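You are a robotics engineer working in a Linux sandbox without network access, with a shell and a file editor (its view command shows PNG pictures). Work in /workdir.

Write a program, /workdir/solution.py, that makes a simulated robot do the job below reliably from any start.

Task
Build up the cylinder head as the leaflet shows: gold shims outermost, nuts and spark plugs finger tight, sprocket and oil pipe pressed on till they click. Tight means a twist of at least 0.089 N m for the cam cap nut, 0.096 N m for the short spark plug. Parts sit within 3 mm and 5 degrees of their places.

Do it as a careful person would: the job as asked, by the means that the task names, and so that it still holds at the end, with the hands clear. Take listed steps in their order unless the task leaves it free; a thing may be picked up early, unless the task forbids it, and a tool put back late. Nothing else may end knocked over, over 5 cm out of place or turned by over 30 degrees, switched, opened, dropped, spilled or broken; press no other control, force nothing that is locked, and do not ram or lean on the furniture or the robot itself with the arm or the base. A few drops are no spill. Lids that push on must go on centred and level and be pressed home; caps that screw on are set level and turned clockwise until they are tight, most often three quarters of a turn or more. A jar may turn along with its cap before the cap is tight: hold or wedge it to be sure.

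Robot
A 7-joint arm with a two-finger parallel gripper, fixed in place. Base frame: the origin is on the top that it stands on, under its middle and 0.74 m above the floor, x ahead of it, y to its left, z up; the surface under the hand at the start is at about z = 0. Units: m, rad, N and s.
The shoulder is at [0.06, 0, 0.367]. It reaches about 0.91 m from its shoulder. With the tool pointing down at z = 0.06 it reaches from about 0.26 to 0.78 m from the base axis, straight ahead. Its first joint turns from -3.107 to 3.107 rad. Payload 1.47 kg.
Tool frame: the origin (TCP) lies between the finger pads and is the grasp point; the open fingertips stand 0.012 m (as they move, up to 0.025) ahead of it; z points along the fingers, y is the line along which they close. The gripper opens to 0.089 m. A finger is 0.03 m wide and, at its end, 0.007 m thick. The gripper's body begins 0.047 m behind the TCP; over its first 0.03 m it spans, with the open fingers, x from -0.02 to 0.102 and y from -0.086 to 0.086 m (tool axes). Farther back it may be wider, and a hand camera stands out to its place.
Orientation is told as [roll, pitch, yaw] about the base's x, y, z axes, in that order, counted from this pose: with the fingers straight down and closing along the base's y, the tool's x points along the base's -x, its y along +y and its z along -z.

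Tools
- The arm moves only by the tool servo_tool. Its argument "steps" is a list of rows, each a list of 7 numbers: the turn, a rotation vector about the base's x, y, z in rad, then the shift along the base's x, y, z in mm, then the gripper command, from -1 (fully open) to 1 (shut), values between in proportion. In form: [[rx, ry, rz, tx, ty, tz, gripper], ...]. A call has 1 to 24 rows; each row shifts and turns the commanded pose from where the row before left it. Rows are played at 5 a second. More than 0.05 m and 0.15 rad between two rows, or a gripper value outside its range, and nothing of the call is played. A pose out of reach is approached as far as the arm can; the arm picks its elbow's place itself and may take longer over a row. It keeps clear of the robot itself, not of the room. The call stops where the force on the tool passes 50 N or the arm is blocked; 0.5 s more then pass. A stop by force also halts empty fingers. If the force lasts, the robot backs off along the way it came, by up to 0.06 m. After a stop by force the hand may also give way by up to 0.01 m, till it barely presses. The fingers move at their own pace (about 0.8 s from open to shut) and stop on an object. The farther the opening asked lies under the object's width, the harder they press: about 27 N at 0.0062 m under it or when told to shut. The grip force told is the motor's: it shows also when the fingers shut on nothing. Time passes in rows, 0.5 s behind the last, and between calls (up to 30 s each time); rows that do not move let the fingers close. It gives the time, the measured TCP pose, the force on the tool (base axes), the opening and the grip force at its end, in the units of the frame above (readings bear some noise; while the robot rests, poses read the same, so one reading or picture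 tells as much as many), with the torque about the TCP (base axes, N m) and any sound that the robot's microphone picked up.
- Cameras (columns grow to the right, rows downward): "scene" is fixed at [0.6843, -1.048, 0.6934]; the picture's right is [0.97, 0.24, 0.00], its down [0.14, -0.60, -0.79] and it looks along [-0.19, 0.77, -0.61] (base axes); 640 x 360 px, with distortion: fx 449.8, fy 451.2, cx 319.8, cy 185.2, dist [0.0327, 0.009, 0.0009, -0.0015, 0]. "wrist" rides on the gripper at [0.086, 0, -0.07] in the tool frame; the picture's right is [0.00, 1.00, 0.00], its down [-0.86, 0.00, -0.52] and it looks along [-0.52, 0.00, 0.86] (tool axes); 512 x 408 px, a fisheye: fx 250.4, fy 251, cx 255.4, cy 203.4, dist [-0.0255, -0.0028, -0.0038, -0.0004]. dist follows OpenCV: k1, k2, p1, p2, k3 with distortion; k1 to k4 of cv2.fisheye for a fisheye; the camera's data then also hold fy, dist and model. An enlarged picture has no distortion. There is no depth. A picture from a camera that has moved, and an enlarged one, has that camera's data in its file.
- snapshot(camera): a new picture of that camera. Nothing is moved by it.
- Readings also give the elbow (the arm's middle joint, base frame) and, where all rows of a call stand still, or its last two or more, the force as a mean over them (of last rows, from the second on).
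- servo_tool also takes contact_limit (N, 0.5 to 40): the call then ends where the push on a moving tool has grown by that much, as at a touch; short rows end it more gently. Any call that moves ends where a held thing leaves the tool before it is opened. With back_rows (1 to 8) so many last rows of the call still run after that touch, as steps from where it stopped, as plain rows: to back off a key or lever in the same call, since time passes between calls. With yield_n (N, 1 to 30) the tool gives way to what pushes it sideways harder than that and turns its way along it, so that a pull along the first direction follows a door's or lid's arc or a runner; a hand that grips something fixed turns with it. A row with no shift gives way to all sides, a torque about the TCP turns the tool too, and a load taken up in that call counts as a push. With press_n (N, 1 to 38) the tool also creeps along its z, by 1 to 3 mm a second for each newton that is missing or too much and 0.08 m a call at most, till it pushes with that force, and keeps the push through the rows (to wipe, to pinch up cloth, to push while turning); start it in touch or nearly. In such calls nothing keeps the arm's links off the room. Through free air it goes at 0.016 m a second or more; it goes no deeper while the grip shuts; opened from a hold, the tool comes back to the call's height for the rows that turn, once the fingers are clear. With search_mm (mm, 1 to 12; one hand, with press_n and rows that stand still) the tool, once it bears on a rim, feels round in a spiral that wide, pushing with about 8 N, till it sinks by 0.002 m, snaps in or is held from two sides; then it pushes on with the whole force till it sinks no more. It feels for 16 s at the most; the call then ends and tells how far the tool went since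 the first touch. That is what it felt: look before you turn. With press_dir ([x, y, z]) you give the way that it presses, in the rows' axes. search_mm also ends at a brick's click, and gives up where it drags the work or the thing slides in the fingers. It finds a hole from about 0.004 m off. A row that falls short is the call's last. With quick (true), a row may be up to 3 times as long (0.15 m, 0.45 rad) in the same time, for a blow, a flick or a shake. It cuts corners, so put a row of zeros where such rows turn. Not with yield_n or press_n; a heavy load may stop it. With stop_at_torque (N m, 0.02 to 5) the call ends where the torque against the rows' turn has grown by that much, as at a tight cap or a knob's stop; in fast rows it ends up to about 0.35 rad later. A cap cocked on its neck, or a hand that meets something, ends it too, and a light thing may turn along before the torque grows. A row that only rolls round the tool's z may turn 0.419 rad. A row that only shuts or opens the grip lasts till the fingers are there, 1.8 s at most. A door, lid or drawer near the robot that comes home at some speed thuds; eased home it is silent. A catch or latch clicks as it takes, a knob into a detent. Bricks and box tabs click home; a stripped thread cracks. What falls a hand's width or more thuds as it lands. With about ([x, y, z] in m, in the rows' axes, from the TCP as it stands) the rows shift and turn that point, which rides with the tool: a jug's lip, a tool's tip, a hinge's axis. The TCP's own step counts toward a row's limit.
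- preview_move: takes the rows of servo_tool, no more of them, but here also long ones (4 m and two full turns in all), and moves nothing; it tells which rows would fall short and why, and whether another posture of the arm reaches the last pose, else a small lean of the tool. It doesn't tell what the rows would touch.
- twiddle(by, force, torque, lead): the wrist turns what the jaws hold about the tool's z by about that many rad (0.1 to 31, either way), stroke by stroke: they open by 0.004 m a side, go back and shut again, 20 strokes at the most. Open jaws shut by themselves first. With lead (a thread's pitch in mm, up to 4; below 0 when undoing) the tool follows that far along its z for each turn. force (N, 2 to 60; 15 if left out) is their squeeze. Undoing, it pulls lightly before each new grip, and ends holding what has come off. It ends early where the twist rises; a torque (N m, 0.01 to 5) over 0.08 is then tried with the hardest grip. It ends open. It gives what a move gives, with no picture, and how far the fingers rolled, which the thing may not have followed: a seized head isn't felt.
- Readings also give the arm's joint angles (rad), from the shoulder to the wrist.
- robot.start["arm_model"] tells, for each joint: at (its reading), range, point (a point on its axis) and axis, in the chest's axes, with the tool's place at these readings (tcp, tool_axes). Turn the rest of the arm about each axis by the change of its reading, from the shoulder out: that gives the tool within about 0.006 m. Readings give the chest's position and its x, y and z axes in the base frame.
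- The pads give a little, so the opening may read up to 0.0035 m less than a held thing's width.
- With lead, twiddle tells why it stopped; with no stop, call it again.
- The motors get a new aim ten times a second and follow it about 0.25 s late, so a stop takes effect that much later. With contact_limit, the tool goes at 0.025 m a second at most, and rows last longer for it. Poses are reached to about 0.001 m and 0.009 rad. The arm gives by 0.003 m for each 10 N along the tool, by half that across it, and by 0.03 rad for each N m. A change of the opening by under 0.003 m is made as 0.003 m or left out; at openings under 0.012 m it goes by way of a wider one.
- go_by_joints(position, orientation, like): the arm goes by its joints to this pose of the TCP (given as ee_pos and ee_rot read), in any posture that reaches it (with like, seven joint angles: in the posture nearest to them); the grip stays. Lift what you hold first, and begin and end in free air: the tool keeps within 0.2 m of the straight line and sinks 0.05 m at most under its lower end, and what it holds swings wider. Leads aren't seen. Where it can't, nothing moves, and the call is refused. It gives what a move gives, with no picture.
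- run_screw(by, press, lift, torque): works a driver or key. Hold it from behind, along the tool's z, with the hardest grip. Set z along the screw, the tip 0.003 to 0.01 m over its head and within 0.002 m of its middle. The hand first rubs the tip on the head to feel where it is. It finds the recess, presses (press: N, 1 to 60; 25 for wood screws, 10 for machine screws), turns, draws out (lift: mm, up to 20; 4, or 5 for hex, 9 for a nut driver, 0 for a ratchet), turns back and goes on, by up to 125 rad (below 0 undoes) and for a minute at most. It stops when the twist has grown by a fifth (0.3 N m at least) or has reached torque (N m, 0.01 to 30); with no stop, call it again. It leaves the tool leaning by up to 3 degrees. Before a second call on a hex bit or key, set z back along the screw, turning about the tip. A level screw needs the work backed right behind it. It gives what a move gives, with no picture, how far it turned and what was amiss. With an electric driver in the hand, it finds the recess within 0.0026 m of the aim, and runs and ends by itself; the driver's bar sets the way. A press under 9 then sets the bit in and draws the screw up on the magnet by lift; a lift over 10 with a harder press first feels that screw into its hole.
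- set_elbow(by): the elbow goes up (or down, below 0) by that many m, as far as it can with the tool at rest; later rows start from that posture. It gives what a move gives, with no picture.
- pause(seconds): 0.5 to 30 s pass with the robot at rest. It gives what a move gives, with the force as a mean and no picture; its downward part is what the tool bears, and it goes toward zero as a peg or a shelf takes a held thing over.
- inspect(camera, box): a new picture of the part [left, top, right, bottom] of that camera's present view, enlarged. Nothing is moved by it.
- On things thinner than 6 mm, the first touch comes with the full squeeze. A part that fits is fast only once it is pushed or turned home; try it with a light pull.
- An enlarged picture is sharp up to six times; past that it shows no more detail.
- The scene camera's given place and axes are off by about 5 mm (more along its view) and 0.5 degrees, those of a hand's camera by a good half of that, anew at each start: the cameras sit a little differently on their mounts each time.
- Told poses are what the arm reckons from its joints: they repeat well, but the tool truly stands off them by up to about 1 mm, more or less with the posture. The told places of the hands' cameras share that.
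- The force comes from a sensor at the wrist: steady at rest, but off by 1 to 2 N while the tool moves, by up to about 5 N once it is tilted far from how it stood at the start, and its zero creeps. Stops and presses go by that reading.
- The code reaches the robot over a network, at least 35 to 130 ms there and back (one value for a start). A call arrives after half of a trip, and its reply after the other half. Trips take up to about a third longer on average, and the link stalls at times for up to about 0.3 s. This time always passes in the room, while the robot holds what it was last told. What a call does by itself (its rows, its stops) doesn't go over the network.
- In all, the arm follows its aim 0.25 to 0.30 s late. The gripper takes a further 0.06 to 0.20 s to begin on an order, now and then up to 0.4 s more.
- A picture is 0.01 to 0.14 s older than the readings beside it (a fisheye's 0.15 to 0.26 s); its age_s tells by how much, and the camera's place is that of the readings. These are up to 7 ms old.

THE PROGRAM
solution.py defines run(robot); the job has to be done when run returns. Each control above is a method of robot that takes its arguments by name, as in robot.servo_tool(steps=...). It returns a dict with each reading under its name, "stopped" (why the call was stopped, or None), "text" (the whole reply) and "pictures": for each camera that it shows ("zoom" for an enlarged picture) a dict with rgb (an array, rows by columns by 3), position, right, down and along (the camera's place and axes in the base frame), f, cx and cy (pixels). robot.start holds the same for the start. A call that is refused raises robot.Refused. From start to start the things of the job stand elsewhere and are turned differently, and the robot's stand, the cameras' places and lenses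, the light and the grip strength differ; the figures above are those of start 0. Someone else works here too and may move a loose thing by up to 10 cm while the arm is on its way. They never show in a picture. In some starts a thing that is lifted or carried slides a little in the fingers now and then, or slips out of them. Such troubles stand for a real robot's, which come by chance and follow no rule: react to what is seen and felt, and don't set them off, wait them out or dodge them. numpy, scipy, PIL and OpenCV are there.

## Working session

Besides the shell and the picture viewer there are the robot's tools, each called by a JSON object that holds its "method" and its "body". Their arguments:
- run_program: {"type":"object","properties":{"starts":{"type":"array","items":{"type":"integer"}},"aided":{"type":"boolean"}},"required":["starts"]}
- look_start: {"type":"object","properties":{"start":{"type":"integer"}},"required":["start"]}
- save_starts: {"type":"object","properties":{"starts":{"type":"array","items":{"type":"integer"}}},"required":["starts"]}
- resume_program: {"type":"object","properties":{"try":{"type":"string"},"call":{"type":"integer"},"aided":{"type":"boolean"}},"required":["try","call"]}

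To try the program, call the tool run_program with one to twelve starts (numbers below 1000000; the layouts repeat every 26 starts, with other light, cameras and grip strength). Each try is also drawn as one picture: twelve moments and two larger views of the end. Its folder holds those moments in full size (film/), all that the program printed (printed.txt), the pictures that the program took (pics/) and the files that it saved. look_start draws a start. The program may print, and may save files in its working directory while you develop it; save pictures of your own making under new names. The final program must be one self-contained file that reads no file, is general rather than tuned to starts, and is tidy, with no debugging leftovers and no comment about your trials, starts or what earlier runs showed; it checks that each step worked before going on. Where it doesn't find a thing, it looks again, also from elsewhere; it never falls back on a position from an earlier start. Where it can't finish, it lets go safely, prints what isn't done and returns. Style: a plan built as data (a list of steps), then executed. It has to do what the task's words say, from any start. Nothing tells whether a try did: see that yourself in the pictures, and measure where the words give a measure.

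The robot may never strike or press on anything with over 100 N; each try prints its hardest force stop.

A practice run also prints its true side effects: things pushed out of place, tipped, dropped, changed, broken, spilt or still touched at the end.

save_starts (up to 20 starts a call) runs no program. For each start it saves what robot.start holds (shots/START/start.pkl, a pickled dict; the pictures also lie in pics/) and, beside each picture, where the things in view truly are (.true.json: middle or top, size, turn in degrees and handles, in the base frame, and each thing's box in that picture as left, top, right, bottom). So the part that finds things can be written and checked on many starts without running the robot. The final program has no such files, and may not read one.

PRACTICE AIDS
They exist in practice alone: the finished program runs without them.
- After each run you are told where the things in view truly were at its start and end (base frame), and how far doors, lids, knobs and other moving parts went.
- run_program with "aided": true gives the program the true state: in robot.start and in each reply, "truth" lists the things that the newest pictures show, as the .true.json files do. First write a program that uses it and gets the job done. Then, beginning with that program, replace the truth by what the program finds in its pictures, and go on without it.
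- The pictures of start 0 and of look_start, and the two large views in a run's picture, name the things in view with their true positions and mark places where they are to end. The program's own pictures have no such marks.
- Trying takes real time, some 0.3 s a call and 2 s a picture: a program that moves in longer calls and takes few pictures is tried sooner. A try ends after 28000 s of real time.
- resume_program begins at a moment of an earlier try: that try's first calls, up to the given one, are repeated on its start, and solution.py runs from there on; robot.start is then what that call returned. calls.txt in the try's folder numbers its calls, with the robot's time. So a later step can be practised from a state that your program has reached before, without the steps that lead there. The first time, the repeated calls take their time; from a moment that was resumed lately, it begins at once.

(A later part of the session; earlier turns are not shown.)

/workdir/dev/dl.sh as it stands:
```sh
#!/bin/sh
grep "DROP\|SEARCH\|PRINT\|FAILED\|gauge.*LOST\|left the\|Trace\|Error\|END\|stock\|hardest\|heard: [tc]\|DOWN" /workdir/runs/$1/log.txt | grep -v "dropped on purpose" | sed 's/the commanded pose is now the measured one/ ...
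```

View /workdir/v/a.png

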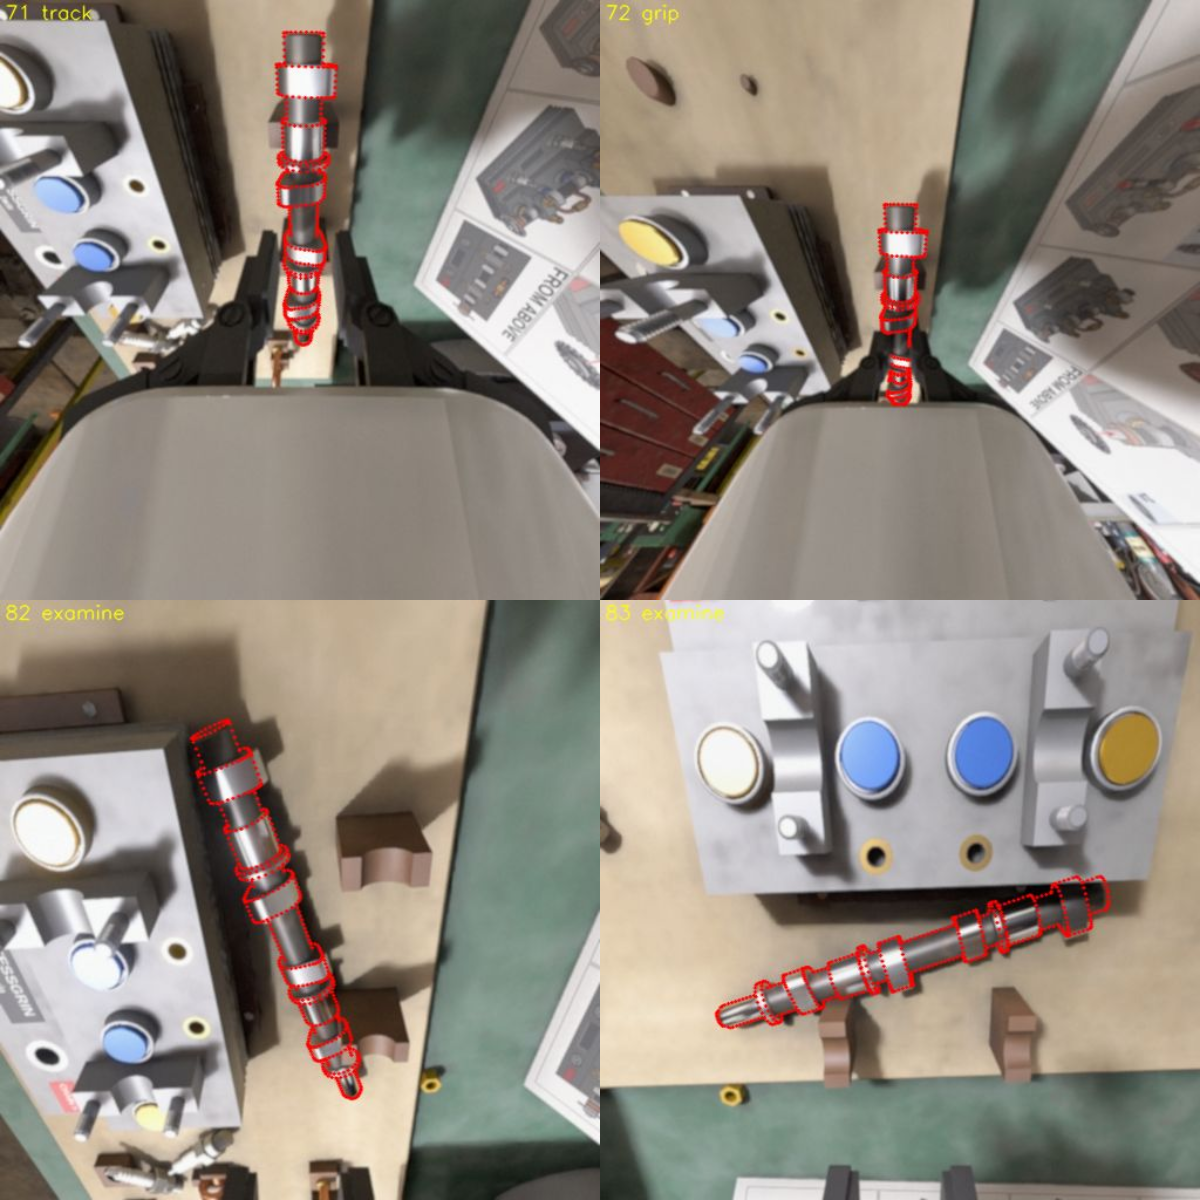

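```bash
cd /workdir; dev/dl.sh 034_start15 190 | tail -60
```

```text
  38.0 stock cap(-176,-122,24 z1.0) cap(-174,-70,24 z1.0) tapp(-303,-90,27 z1.0) tapp(-108,104,26 z1.0) plug(106,-130,17 z0.4) nut(-363,30,6 z1.0) nut(-337,-16,21 z1.0) nut(-357,96,6 z1.0) n
 139.9 PLAN tappet at (22, 0) (-83.0,-157.0,13.5)z0.00 DOWN c2.5 w27 -9/0 o37 > 60/0 o37 at (-303.0,-73.7,46.9) 9s
 174.0 PLAN tappet at (22, 0) (-277.4,-160.6,13.8)z0.00 DOWN c2.5 w27 -19/0 o37 > 50/0 o37 at (-428.5,-35.1,34.5) 14s
 452.1    said ['heard: thud', 'stopped in row 7: the held thing left the tool; '] at (-105.2,-83.7,167.9) F (0.4,0.4,-0.2) w3.5
 452.1 PRINT cap at (50, 0): it slipped out of the fingers
 464.6 SEARCH cap False (-105.3,-84.5,155.4)z1.00 pics 95 -0.01/0.40(12.4,1.9,95.6) -0.01/0.38(63.2,0.3,94.5) -0.01/0.34(69.7,1.0,95.5)  TRUE-est(54.4,84.3,-42.4) t0 123s
 501.2 stock plug(106,-130,17 z0.4) nut(-363,30,6 z1.0) nut(-337,-16,21 z1.0) nut(-357,96,6 z1.0) nut(-240,-84,21 z1.0) plug(225,129,27 z0.0) shims ['g', 'b', 'g', 'b'] 3s
 523.0 stock plug(106,-130,17 z0.4) nut(-363,30,6 z1.0) nut(-337,-16,21 z1.0) nut(-357,96,6 z1.0) nut(-240,-84,21 z1.0) plug(225,129,27 z0.0) cap(-151,-94,24 z1.0) shims ['g', 'b', 'g', 'b']
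 597.4 PLAN nut at (-50, -23) (-355.3,95.9,6.8)z1.00 DOWN c1.7 w13 0/0 o21 > 0/0 o23 at (-313.5,-105.8,43.0) 3s
 812.0 PRINT nut at (-50, 23): it has slid in the fingers
 993.4 PLAN nut at (50, -23) (-419.4,-40.7,6.8)z1.00 DOWN c1.2 w13 0/0 o23 > 0/0 o23 at (-420.0,-40.0,28.0) 2s
1018.4 PLAN nut at (50, -23) (-314.8,-100.6,21.7)z1.00 DOWN c1.2 w13 0/0 o23 > 0/0 o23 at (-285.0,-100.0,43.0) 2s
1043.8 PLAN nut at (50, -23) (-419.2,-40.7,6.9)z1.00 DOWN c1.2 w13 0/0 o23 > 0/0 o23 at (-420.0,-40.0,28.0) 2s
1065.9 PLAN nut at (50, -23) (-284.8,-101.1,24.5)z1.00 DOWN c1.2 w13 0/0 o23 > 0/0 o23 at (-285.0,-100.0,43.0) 2s
1089.0 PLAN nut at (50, -23) (-419.8,-40.2,6.6)z1.00 DOWN c1.2 w13 0/0 o23 > 0/0 o23 at (-420.0,-40.0,28.0) 2s
1111.4 PLAN nut at (50, -23) (-285.3,-98.2,22.0)z1.00 DOWN c1.2 w13 0/0 o23 > 0/0 o23 at (-285.0,-100.0,43.0) 2s
1134.8 PLAN nut at (50, -23) (-420.0,-40.8,6.6)z1.00 DOWN c1.2 w13 0/0 o23 > 0/0 o23 at (-420.0,-40.0,28.0) 2s
1157.6 PLAN nut at (50, -23) (-284.9,-99.8,21.6)z1.00 DOWN c1.2 w13 0/0 o23 > 0/0 o23 at (-285.0,-100.0,43.0) 2s
1180.6 PLAN nut at (50, -23) (-419.8,-40.7,7.0)z1.00 DOWN c1.2 w13 0/0 o23 > 0/0 o23 at (-420.0,-40.0,28.0) 2s
1203.4 PLAN nut at (50, -23) (-284.7,-100.5,21.6)z1.00 DOWN c1.2 w13 0/0 o23 > 0/0 o23 at (-285.0,-100.0,43.0) 2s
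1226.1 PLAN nut at (50, -23) (-285.7,-100.5,21.7)z1.00 DOWN c1.2 w13 0/0 o23 > 0/0 o23 at (-285.0,-100.0,43.0) 2s
1249.4 PLAN nut at (50, -23) (-419.7,-39.8,7.1)z1.00 DOWN c1.2 w13 0/0 o23 > 0/0 o23 at (-420.0,-40.0,28.0) 2s
1272.5 PLAN nut at (50, -23) (-420.5,-39.0,6.5)z1.00 DOWN c1.2 w13 0/0 o23 > 0/0 o23 at (-420.0,-40.0,28.0) 2s
1294.7 PLAN nut at (50, -23) (-285.6,-100.4,21.7)z1.00 DOWN c1.2 w13 0/0 o23 > 0/0 o23 at (-285.0,-100.0,43.0) 2s
1317.4 PLAN nut at (50, -23) (-285.7,-99.9,21.5)z1.00 DOWN c1.2 w13 0/0 o23 > 0/0 o23 at (-285.0,-100.0,43.0) 2s
1340.7 PLAN nut at (50, -23) (-420.0,-41.0,6.6)z1.00 DOWN c1.2 w13 0/0 o23 > 0/0 o23 at (-420.0,-40.0,28.0) 2s
1362.9 PLAN nut at (50, -23) (-284.9,-100.3,21.9)z1.00 DOWN c1.2 w13 0/0 o23 > 0/0 o23 at (-285.0,-100.0,43.0) 2s
1384.6 PLAN nut at (50, -23) (-419.7,-40.9,7.2)z1.00 DOWN c1.2 w13 0/0 o23 > 0/0 o23 at (-420.0,-40.0,28.0) 2s
1407.9 PLAN nut at (50, -23) (-420.6,-40.2,6.5)z1.00 DOWN c1.2 w13 0/0 o23 > 0/0 o23 at (-420.0,-40.0,28.0) 2s
1430.1 PLAN nut at (50, -23) (-284.5,-100.6,21.8)z1.00 DOWN c1.2 w13 0/0 o23 > 0/0 o23 at (-285.0,-100.0,43.0) 2s
1447.6 PRINT Stopped: too many tries came to nothing.
1449.0 PRINT Not done: nut at (50, -23); nut at (50, 23); spacer at (108, 0); sprocket at (122, 0); oil pipe at (0, 35); plug at (-50, -64); plug at (50, -64)
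1449.0 END real 2859s
```

```bash
cd /workdir; awk '$1>=425 && $1<=1000' runs/034_start15/log.txt | cut -c1-260 | grep -v "route\|verify" | head -90
```

```text
 428.6   push True gap 0.4 aside 0.2 F (0.4,-0.2,0.9)
 430.6   gauge views 1 best 0.95 head 0.87 gap 0.7 aside 0.3  TRUE-est(-0.6,-0.2,-0.2) t0
 438.0 examine cap True (-175.6,-123.4,25.5)z1.00 moved (0.6,1.1,1.0) ev 181 140 158 48 90 83 es 265/0.98 265/0.98 178/0.78 3/0.41 38/0.48 11/0.42  TRUE-est(0.5,0.4,-0.5) t0
 438.0 PLAN cap at (50, 0) (-175.6,-123.4,25.5)z1.00 seat c0.0 w64 0/0 o74 > 0/0 o74 at (50.0,0.0,127.0) 0s
 443.5   track True 0.95 len338 moved (0.1,0.3,0.0)  TRUE-est(0.4,0.1,-0.5) t0
 448.6   grip w64.0 0.88 dhand(0.7,0.4,-0.1) (0.0,-0.2,0.0)  TRUE-est(1.0,-0.2,-0.6) t0
 452.1    said ['heard: thud', 'stopped in row 7: the held thing left the tool; the commanded pose is now the measured one'] at (-105.2,-83.7,167.9) F (0.4,0.4,-0.2) w3.5
 452.1 PRINT cap at (50, 0): it slipped out of the fingers
 464.6 SEARCH cap False (-105.3,-84.5,155.4)z1.00 pics 95 -0.01/0.40(12.4,1.9,95.6) -0.01/0.38(63.2,0.3,94.5) -0.01/0.34(69.7,1.0,95.5)  TRUE-est(54.4,84.3,-42.4) t0 123s
 501.2 stock plug(106,-130,17 z0.4) nut(-363,30,6 z1.0) nut(-337,-16,21 z1.0) nut(-357,96,6 z1.0) nut(-240,-84,21 z1.0) plug(225,129,27 z0.0) shims ['g', 'b', 'g', 'b'] 3s
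 523.0 stock plug(106,-130,17 z0.4) nut(-363,30,6 z1.0) nut(-337,-16,21 z1.0) nut(-357,96,6 z1.0) nut(-240,-84,21 z1.0) plug(225,129,27 z0.0) cap(-151,-94,24 z1.0) shims ['g', 'b', 'g', 'b'] 26s
 554.1 examine cap True (-149.9,-95.0,24.9)z1.00 moved (0.9,1.3,0.4) ev 132 127 142 94 134 57 es 253/0.96 244/0.94 166/0.76 30/0.47 142/0.72 23/0.45  TRUE-est(0.9,0.9,0.1) t0
 554.1 PLAN cap at (50, 0) (-149.9,-95.0,24.9)z1.00 seat c1.1 w18 0/0 o28 > 0/0 o28 at (50.0,33.0,133.7) 8s
 563.5   track True 0.96 len278 moved (0.8,0.5,0.0)  TRUE-est(0.0,0.4,0.1) t0
 567.9   grip w17.9 0.94 dhand(-0.1,-0.0,-0.1) (-0.1,-0.3,-0.6)  TRUE-est(-0.1,-0.1,-0.1) t0
 574.0   seat 0.95/0.96 slid (-0.0,0.0,0.0) dhand(0.0,0.0,-0.0) (-0.0,-0.0,-0.0) head 0.91 (-0.6,-0.1,0.4) off (0.4,-0.0,38.3)  TRUE-est(0.3,0.9,-1.1) t0
 575.3   seat 0.95/0.94 slid (-0.0,0.0,0.0) dhand(0.0,-0.0,-0.0) (-0.0,-0.0,-0.0) head 0.90 (-0.4,-0.2,0.2) off (-0.2,0.8,26.7)  TRUE-est(0.6,0.2,-0.4) t1
 576.6   seat 0.94/0.94 slid (0.0,0.0,-0.0) dhand(0.0,0.0,-0.0) (-0.0,-0.0,-0.0) head 0.91 (-0.5,-0.0,0.4) off (0.3,-0.7,26.7)  TRUE-est(0.4,0.6,-0.5) t1
 583.5   push True gap 0.2 aside 0.3 F (-0.2,-0.4,0.5)
 585.5   gauge views 1 best 0.93 head 0.79 gap 1.2 aside 0.3  TRUE-est(0.4,-0.5,-0.7) t0
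 588.5   unwind 2.28 0.27 -2.00 2.81 0.64 0.75 0.22
 594.1   unwound 0.35 -0.08 -0.05 2.08 -0.01 1.14 0.83 5.6s
 597.4 examine nut True (-355.3,95.9,6.8)z1.00 moved (0.1,2.0,0.3) ev 91 91 33 35 23 74 es 114/0.98 113/0.98 23/0.52 22/0.51 7/0.44  TRUE-est(0.6,-0.7,0.2) t0
 597.4 ASIDE nut at (-50, -23) (-355.3,95.9,6.8)z1.00 c1.7 w13 0/0 to (-313.5,-105.8,43.0)
 597.4 PLAN nut at (-50, -23) (-355.3,95.9,6.8)z1.00 DOWN c1.7 w13 0/0 o21 > 0/0 o23 at (-313.5,-105.8,43.0) 3s
 606.9   track True 0.99 len126 moved (0.8,0.1,0.0)  TRUE-est(-0.2,-0.7,0.2) t0
 611.2   grip w12.9 0.90 dhand(0.2,0.6,-0.0) (-0.0,-0.1,0.0)  TRUE-est(0.1,-0.4,0.1) t0
 620.0    said ['stopped in row 7: TOUCH'] at (-312.8,-105.5,40.9) F (-0.3,-0.1,0.3) w12.9
 623.2   set down 0.97/0.98/0.98/0.39/0.98/0.98/0.79/0.98
 628.4 examine nut True (-239.4,-84.8,21.8)z1.00 moved (0.5,1.4,0.2) ev 73 73 25 22 17 80 es 103/0.97 103/0.97 6/0.43 3/0.42 4/0.42  TRUE-est(0.4,-0.2,0.2) t0
 628.4 PLAN nut at (-50, -23) (-239.4,-84.8,21.8)z1.00 seat c0.1 w13 0/0 o23 > 0/0 o23 at (-50.0,-23.0,157.7) 0s
 632.4   track True 0.95 len126 moved (-0.4,0.1,0.0)  TRUE-est(0.7,-0.3,0.2) t0
 636.7   grip w12.9 0.98 dhand(0.1,0.6,-0.0) (-0.0,-0.0,0.0)  TRUE-est(1.3,-0.0,0.2) t1
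 640.2   seat 0.84/0.85 slid (-0.0,-0.1,-0.0) dhand(0.0,-0.1,0.0) (-0.0,-0.0,-0.0) head 0.82 (-0.2,-0.2,0.3) off (0.9,0.8,21.5)  TRUE-est(0.3,0.2,-0.3) t1
 641.5   seat 0.88/0.90 slid (0.0,-0.1,-0.1) dhand(0.0,-0.0,0.0) (-0.0,-0.0,-0.0) head 0.82 (-1.1,-0.8,0.2) off (0.3,0.0,11.3)  TRUE-est(0.8,-0.4,-0.1) t1
 644.3    said ['stopped in row 4: TOUCH'] at (-50.6,-22.9,157.0) F (-0.1,0.7,0.2) w12.9
 644.3   push True gap 7.4 aside 0.5 F (-0.1,0.7,0.2)
 645.7    said ['stopped in row 4: TOUCH'] at (-50.6,-22.9,157.0) F (0.6,0.8,0.3) w12.9
 707.3    said ['fingers rolled: 19.024', 'strokes: 7'] at (-50.1,-24.0,153.1) F (-0.2,0.5,-0.4) w21.1
 767.6    said ['fingers rolled: 15.708', 'strokes: 6'] at (-50.4,-23.7,150.9) F (-0.1,0.3,-0.1) w21.1
 790.4    said ['fingers rolled: 1.484', 'strokes: 3', 'stopped: the twist at the wrist rose to the torque asked for'] at (-51.0,-23.8,150.2) F (-0.1,0.1,0.0) w21.1
 791.4   gauge views 1 best 0.66 head 0.74 gap -0.3 aside 0.1  TRUE-est(0.0,-0.1,-0.2) t0
 797.6 examine nut True (-362.5,29.4,7.1)z1.00 moved (0.6,1.4,0.5) ev 70 63 24 27 26 81 es 104/0.97 104/0.97 7/0.43 9/0.46 9/0.44  TRUE-est(0.7,-0.1,-0.1) t0
 797.6 PLAN nut at (-50, 23) (-362.5,29.4,7.1)z1.00 seat c0.4 w13 0/0 o21 > 0/0 o23 at (-50.0,23.0,157.7) 0s
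 802.7   track True 0.99 len126 moved (0.2,0.8,0.0)  TRUE-est(0.4,-1.0,-0.1) t0
 807.1   grip w12.9 0.87 dhand(0.4,0.5,-0.0) (-0.0,-0.0,0.0)  TRUE-est(0.0,-0.4,-0.1) t0
 812.0   seat 0.85/0.86 slid (-0.3,-0.0,0.2) dhand(0.0,0.0,0.0) (0.0,-0.0,-0.0) head 0.73 (-0.8,-0.9,0.4) off (1.4,2.4,21.1)  TRUE-est(0.4,0.4,-0.0) t0
 812.0 PRINT nut at (-50, 23): it has slid in the fingers
 821.6    said ['stopped in row 7: TOUCH'] at (-418.9,-38.2,30.3) F (-0.2,0.2,0.1) w12.9
 822.6    said ['stopped in row 1: TOUCH'] at (-418.8,-38.3,30.3) F (-0.2,0.0,0.1) w12.9
 824.6   set down 0.97/0.98/0.99/0.33/0.97/0.99/0.82/0.96
 829.8 examine nut True (-336.3,-16.1,21.8)z1.00 moved (0.0,1.3,0.3) ev 81 77 28 25 21 -0 es 102/0.96 102/0.96 11/0.46 5/0.43 3/0.42 -8/0.36  TRUE-est(0.4,-0.6,0.2) t0
 829.8 PLAN nut at (-50, 23) (-336.3,-16.1,21.8)z1.00 seat c0.1 w13 0/0 o23 > 0/0 o23 at (-50.0,23.0,157.7) 0s
 833.4   track True 0.99 len126 moved (-0.1,-0.3,0.0)  TRUE-est(0.5,-0.4,0.2) t0
 837.7   grip w12.9 0.99 dhand(0.2,0.6,-0.0) (0.1,-0.0,-0.0)  TRUE-est(1.1,-0.3,0.2) t0
 842.3   seat 0.93/0.95 slid (0.2,-0.0,-0.2) dhand(0.0,-0.0,0.0) (-0.0,-0.0,-0.0) head 0.86 (0.5,-0.7,0.3) off (0.2,2.0,21.4)  TRUE-est(0.2,0.3,-0.3) t0
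 843.6   seat 0.89/0.91 slid (0.6,-0.0,-0.6) dhand(0.0,-0.0,0.0) (-0.0,-0.0,0.0) head 0.84 (-0.4,-1.0,0.5) off (0.6,0.2,10.5)  TRUE-est(0.7,0.3,-0.5) t0
 846.5    said ['stopped in row 5: TOUCH'] at (-51.1,22.6,156.7) F (0.1,0.1,0.0) w12.9
 846.5   push True gap 6.9 aside 0.4 F (0.1,0.1,0.0)
 847.9    said ['stopped in row 4: TOUCH'] at (-51.1,22.6,156.7) F (0.0,0.3,0.2) w12.9
 909.7    said ['fingers rolled: 19.722', 'strokes: 7'] at (-49.9,21.9,153.8) F (-0.3,0.1,0.0) w21.1
 985.9    said ['fingers rolled: 16.616', 'strokes: 8', 'stopped: the twist at the wrist rose to the torque asked for'] at (-50.1,22.0,150.7) F (-0.5,0.1,0.0) w21.1
 986.8   gauge views 1 best 0.63 head 0.75 gap 0.0 aside 0.1  TRUE-est(0.3,-0.1,-0.5) t0
 993.4 examine nut True (-419.4,-40.7,6.8)z1.00 moved (0.0,0.0,0.3) ev 79 74 31 31 28 81 es 113/0.98 113/0.98 7/0.43 17/0.49 12/0.47  TRUE-est(0.4,0.1,0.2) t0
 993.4 ASIDE nut at (50, -23) (-419.4,-40.7,6.8)z1.00 c1.2 w13 0/0 to (-420.0,-40.0,28.0)
 993.4 PLAN nut at (50, -23) (-419.4,-40.7,6.8)z1.00 DOWN c1.2 w13 0/0 o23 > 0/0 o23 at (-420.0,-40.0,28.0) 2s
```

```bash
cd /workdir; cat dev/lib.py; cat dev/drop.py; cat dev/dropcfg.py; cat src/47_parts.py
```

```text
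import glob,sys,pickle
sys.path.insert(0,'/workdir')
from mont import mont
for _f in sorted(glob.glob('/workdir/src/[1-8]*.py')): exec(compile(open(_f).read(),_f,'exec'))
np.set_printoptions(precision=2,suppress=True,linewidth=170)
def over(view,items,s=1,crop=None,gamma=.8,screens=()):
    im=(255*(view.rgb[:,:,::-1]/255.)**gamma).astype(np.uint8); o=np.zeros(2)
    if crop is not None:
        c=view.project(np.array(crop[0])); h=crop[1]*view.scale_at(np.array(crop[0])); o=c-h; s=crop[2]/(2*h)
        im=cv2.warpAffine(im,np.array([[s,0,-o[0]*s],[0,s,-o[1]*s]]),(crop[2],crop[2]),flags=cv2.INTER_CUBIC)
    elif s!=1: im=cv2.warpAffine(im,np.array([[s,0,0],[0,s,0.]]),tuple(int(v) for v in view.size*s),flags=cv2.INTER_CUBIC)
    for k,(shape,T) in enumerate(items):
        for q in outline(shape,T,view,screens)[1]: cv2.circle(im,tuple(np.round((q-o)*s*8).astype(int)),7,(0,0,255) if k%2==0 else (255,0,255),-1,cv2.LINE_AA,3)
    return im
def show(T): return 'p%s z%s x%s'%(T[:3,3].round(1),T[:3,2].round(2),T[:3,0].round(2))
def survey(s,run='*'):
    d=pickle.load(open(sorted(glob.glob(f'/workdir/runs/{run}_start{s}/survey.pkl'))[-1],'rb'))
    d['views']=[]
    for p in d['pics']:
        p['rgb']=cv2.imdecode(p['rgb'],1); v=View(p,d['mounting']); v.tag=p['tag']; v.tool=v.told@inv(CAMERA); d['views'].append(v)
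    return d
import json
def rawview(run,n,mounting=np.eye(4)):
    f=sorted(glob.glob(f'/workdir/runs/{run}/pics/*zoom.png'))[n-1]; p=json.load(open(f[:-3]+'json')); p['rgb']=cv2.imread(f)[:,:,::-1]
    v=View(p,mounting); v.tool=v.told@inv(CAMERA); return v
class FakeHand: pass
_states={}
def replay(run,n):
    """view n of a traced run and the bench as it was then"""
    if run not in _states:
        _states[run]=[]
        with open(f'/workdir/runs/{run}/state.pkl','rb') as f:
            while f.peek(1): _states[run].append(pickle.load(f))
    d=_states[run][n-1]; v=rawview(run,n,d['mounting']); v.told=d['told']; v.camera=v.told@d['mounting']; v.tool=v.told@inv(CAMERA); v.focal,v.middle=d['focal'],d['middle']
    v.fingers=[(fingers_shape(round(d['opening'])),v.tool)]; v.truth=d['truth']
    h=FakeHand(); h.arm=Kinematics(pickle.load(open('/workdir/shots/%d/start.pkl'%(int(run.split('start')[1])%26),'rb'))); h.opening=d['opening']; h.aim=h.tool=d['tool']; h.joints=d['joints']
    b=Bench(h); b.head,b.leaflet=d['head'],d['leaflet']; b.parts=[Part(KINDS[k],T,f,l) for k,T,f,l in d['parts']]
    b.held=None if d['held'] is None else b.parts[d['held']]; b.in_hand=d['in_hand']
    return v,b
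HOMES=[(n,KINDS[n].homes[0]) for n in ('camshaft','spacer','sprocket','oil pipe')]; SHIM_POSTS=np.array(SHIMS[0].homes)

# ---- development: lets parts fall over the head, to practise finding them again
_D=dict(armed=None,seen=set(),rng=None)
TRIES=7
_ins0=Fitter.insert
def _ins(s,step):
    if _D['rng'] is None: _D['rng']=np.random.default_rng(int(abs(s.bench.head[0,3])*10)+DROP_SEED)
    if id(step) not in _D['seen']:
        _D['seen'].add(id(step)); _D['armed']=step if _D['rng'].random()<DROP_SHARE.get(step.kind.name,DROP_SHARE['']) else None
    try: _ins0(s,step)
    finally: _D['armed']=None
Fitter.insert=_ins
_pl1=Bench.play
def _pl2(s,legs):
    step,rng,hand=_D['armed'],_D['rng'],s.hand
    if not (step and s.held and legs): return _pl1(s,legs)
    _D['armed']=None; leg=legs[-1]; c=s.held.kind.shape.centre
    over=[k for k,T in enumerate(leg) if is_on_head(apply(T@s.in_hand,c),s.head,25)]
    if not over: return _pl1(s,legs)
    if rng.random()<0.5:
        _pl1(s,legs); hand.line(shift(*rng.uniform(-1,1,2),rng.uniform(0,18))@hand.aim); rest=[hand.aim]*2
    else:
        k=max(0,rng.choice(over)-2)
        _pl1(s,legs[:-1]+[leg[:k+1]]); rest=(leg[k+1:]+[leg[-1]]*2)[:3]
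    hand.command=grip_command(hand.opening+9); hand.follow(rest); hand.set_opening(0)
    L('DROP',step,'at',_p(apply(_H()@hand.tool@s.in_hand,c)),'w%.1f'%hand.opening)
    raise Setback('dropped on purpose')
Bench.play=_pl2
_co0=Fitter.carry_out
def _co(s,step,later):
    try: _co0(s,step,later)
    except DeadEnd as e:
        L('FAILED',step,e)
        try: s.recover(step)
        except Exception: pass
        s.bench.parts=[p for p in s.bench.parts if p.fitted or p.troubles<4]
Fitter.carry_out=_co
_lp0=Scout.loose_part
def _lp(s,kind):
    if not [p for p in s.bench.parts if p.kind is kind and not p.fitted] and any(st.kind is kind for st in [_D.get('last')] if st) is False and kind.name in _D.setdefault('dropped',set()): raise DeadEnd('dev: none left')
    return _lp0(s,kind)
Scout.loose_part=_lp
_td0=Scout.trace_dropped
def _td(s,part,step): _D.setdefault('dropped',set()).add(part.kind.name); _td0(s,part,step)
Scout.trace_dropped=_td
DROP_SEED=1; DROP_SHARE={'':0.6,'camshaft':0.3}

def ground(points):
    """The height of the table or the board under points of the head frame."""
    return BOARD_TOP * ((np.abs(points[..., 0]) < BOARD_X[1]) & (points[..., 1] > BOARD_Y[0]) & (points[..., 1] < BOARD_Y[1]))


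def resting(shape, attitude):
    """The pose in that attitude with the weight over the origin and the lowest point on z = 0."""
    return shift(*-apply(attitude, shape.balance)[:2], -apply(attitude, shape.corners)[:, 2].min()) @ attitude


def showing(views, point, border=0):
    return [view for view in views if view.shows(view.project(point), border)]


def tinted(kind, views, points, anywhere=False):
    """How much of the kind's colour shows around the points, from 0 to 1, in the view that shows most."""
    shares = [np.zeros(points.shape[:2])]
    for view in views if kind.tint else ():
        colour = np.clip((np.log(view.rgb + np.float32(12)) @ np.float32(kind.tint) - 0.85) / 0.3, 0, 1)
        blur = 4 * view.scale_at(points.mean((0, 1)))
        shares.append(view.sample(cv2.GaussianBlur(colour * (view.free | anywhere), (0, 0), blur), view.project(points)))
    return np.max(shares, axis=0)


def sweep(kind, views, head, x, y):
    """Places in the ranges (head frame) where a part of that kind may lie, the likeliest first."""
    grain, tile, found = 2.0, 100, []
    poses = [resting(kind.shape, rot_z(a) @ attitude) for attitude, angles in kind.rests for a in angles]
    for u, v in itertools.product(np.arange(*x, tile), np.arange(*y, tile)):
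        places = grid((u - 4, u + tile + 4), (v - 4, v + tile + 4), 0, grain)
        places[..., 2] = ground(places)
        middle = np.array([u + tile / 2, v + tile / 2, 8])
        near = showing(views, apply(head, middle), -60)
        moves = (places - middle) @ head[:3, :3].T
        score = np.max([match_map(kind.shape, head @ pose(middle) @ T, near, moves, grain) for T in poses], axis=0)
        score += 100 * tinted(kind, near, apply(head, places + (0, 0, 6)))
        peaks = (score >= cv2.dilate(score, np.ones((9, 9)))) & (score > 15)
        found += zip(score[peaks], apply(head, places[peaks]))
    places = np.array([place for _, place in sorted(found, key=lambda f: -f[0])])
    return [p for k, p in enumerate(places) if (np.linalg.norm(places[:k, :2] - p[:2], axis=1) > 0.5 * kind.shape.radius + 4).all()]


def nearness(points, bodies):
    """A lower bound of each point's distance from the bodies, below 0 inside."""
    return np.min([shape.distance(apply(inv(T), points)) for shape, T in bodies], axis=0)


def is_stable(kind, T, head, bodies):
    """Whether a part at that pose lies flat, or else has the board's edge or another thing to lean on."""
    points = apply(T, kind.shape.skin)
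    return ((kind.ups @ T[2, :3]).max() > 0.9994 or np.ptp(ground(apply(inv(head), points))) > 0
            or nearness(points, bodies).min() < 3)


def identify(kind, place, views, head, screens, reach=8, tries=4):
    """The likeliest ways in which a part of that kind lies near the place."""
    shape, local = kind.shape, apply(inv(head), place)
    views = showing(views, place, -10)
    guesses = []
    for height in np.unique(ground(local + box((-1, 1), (-1, 1), (0,)) * shape.radius)):
        for k, (attitude, angles) in enumerate(kind.rests + kind.props):
            slid = [slide(shape, shift(*place[:2], height) @ resting(shape, rot_z(a) @ attitude), views, reach, 1.5) for a in angles]
            scores = np.array([score for score, _ in slid])
            peaks = np.flatnonzero(scores >= np.maximum(np.roll(scores, 1), np.roll(scores, -1)))
            guesses += [(*slid[peak], k >= len(kind.rests)) for peak in peaks]
    guesses.sort(key=lambda g: -g[0] * (0.9 if g[2] else 1))
    return [refine(shape, T, views, slack=(9, 9, 3, 0.1, 0.1, 0.3) if is_propped else (9, 9, 0.15, 0.003, 0.003, 0.3), screens=screens)
            for _, T, is_propped in guesses[:tries]]


def find_parts(wanted, views, head, bodies, x, y, convinces):
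    """Looks for so many parts of each kind in the ranges (head frame) and gives the likeliest: (kind, fit)."""
    for view in views:
        view.explain(bodies, head)
    fits = [(kind, max(identify(kind, place, views, head, bodies), key=lambda fit: fit.evidence))
            for kind, count in wanted.items() for place in sweep(kind, views, head, x, y)[:count + 4]]
    found = []
    for kind, fit in sorted(fits, key=lambda f: -f[1].evidence / np.sqrt(f[0].shape.girth)):
        others = bodies + [(BOARD, head)] + [(k.shape, f.pose) for k, f in found]
        missing = wanted[kind] > sum(k is kind for k, _ in found)
        if missing and convinces(kind, fit) and (nearness(apply(fit.pose, kind.shape.core), others) < 0).mean() < 0.25:
            found.append((kind, fit))
    return found


@lru_cache
def attitudes_of(kind):
    """The attitudes in which the part rests, and enough others to come near to any in which it may lean."""
    ends = [np.eye(4)] + [kind.twin] * (kind.twin is not None)
    alike = Rotation.from_matrix([(end @ S)[:3, :3] for end in ends for S in kind.symmetries])
    found = [Rotation.from_matrix((rot_z(a) @ attitude)[:3, :3]) for attitude, angles in kind.rests for a in angles]
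    pool = Rotation.random(20000, random_state=0)
    pool = pool[(pool.as_matrix()[:, 2] @ np.vstack([kind.ups, EZ]).T).max(1) > 0.7].as_quat()
    for attitude in found:
        pool = pool[np.abs(pool @ (attitude * alike).as_quat().T).max(1) < np.cos(0.13)]
        if attitude is found[-1] and len(pool):
            found.append(Rotation.from_quat(pool[0]))
    return [pose(rotation=attitude.as_matrix()) @ pose(-kind.shape.centre) for attitude in found]


def find_on_head(kind, views, head, bodies):
    """The likeliest way in which a part of that kind lies on the head, whichever way up."""
    shape, grain, guesses = kind.shape, np.clip(kind.shape.radius / 12, 2, 4), []
    cell = box(*(np.arange(-half, half, grain) for half in (30, 38, 18))) @ head[:3, :3].T
    for view in views:
        view.explain_head(bodies, head)
    for middle in apply(head, box((-85, -25, 35, 95), (-55, 20), (80, 116))):
        gaps = nearness(middle + cell, bodies)
        moves = cell[None, (gaps > -3) & (gaps < shape.radius + 2)]
        if moves.size:
            colour, best = 60 * tinted(kind, views, middle + moves), []
            for T in attitudes_of(kind):
                score = (match_map(shape, pose(middle) @ T, views, moves, grain) + colour)[0]
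                best.append((score.max(), pose(middle + moves[0, score.argmax()]) @ T))
            guesses += sorted(best, key=lambda guess: -guess[0])[:8]
    fits = [refine(shape, T, views, (2 * grain, 3, 2, 1.2, 0.8), screens=bodies) for _, T in sorted(guesses, key=lambda guess: -guess[0])[:40]]

    def is_borne(fit):
        core = apply(fit.pose, shape.core)
        sunk = (nearness(core, bodies) < 0) & (nearness(core, [(HOLES, head)]) > 0)
        return sunk.mean() < 0.2 and nearness(apply(fit.pose, shape.skin), bodies).min() < 4

    return max(filter(is_borne, fits), key=lambda fit: fit.evidence, default=Fit(head))


def edge_support(shape, T, views, screens, reaches=(1.2, 0.8)):
    """How well the edges alone bear out the pose, when each picture may shift it a little."""
    fits = [refine(shape, T, [view], reaches, (1, 1, 1, 0.02, 0.02, 0.02), screens=screens) for view in views]
    found, length = sum(fit.match * fit.length for fit in fits), sum(fit.length for fit in fits)
    return Fit(T, found / max(length, 1e-6), (found - CHANCE * length) / 1.5, length)


def right_way_round(kind, T, views, screens):
    """By how much the pictures speak for the pose rather than for its twin."""
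    this, other = (edge_support(kind.shape, guess, views, screens, (1.2, 0.8, 0.4)) for guess in (T, T @ kind.twin))
    return this.evidence - other.evidence


def tint_of(kind, T, views):
    return tinted(kind, views, apply(T, kind.shape.centre)[None, None], anywhere=True).item()
```

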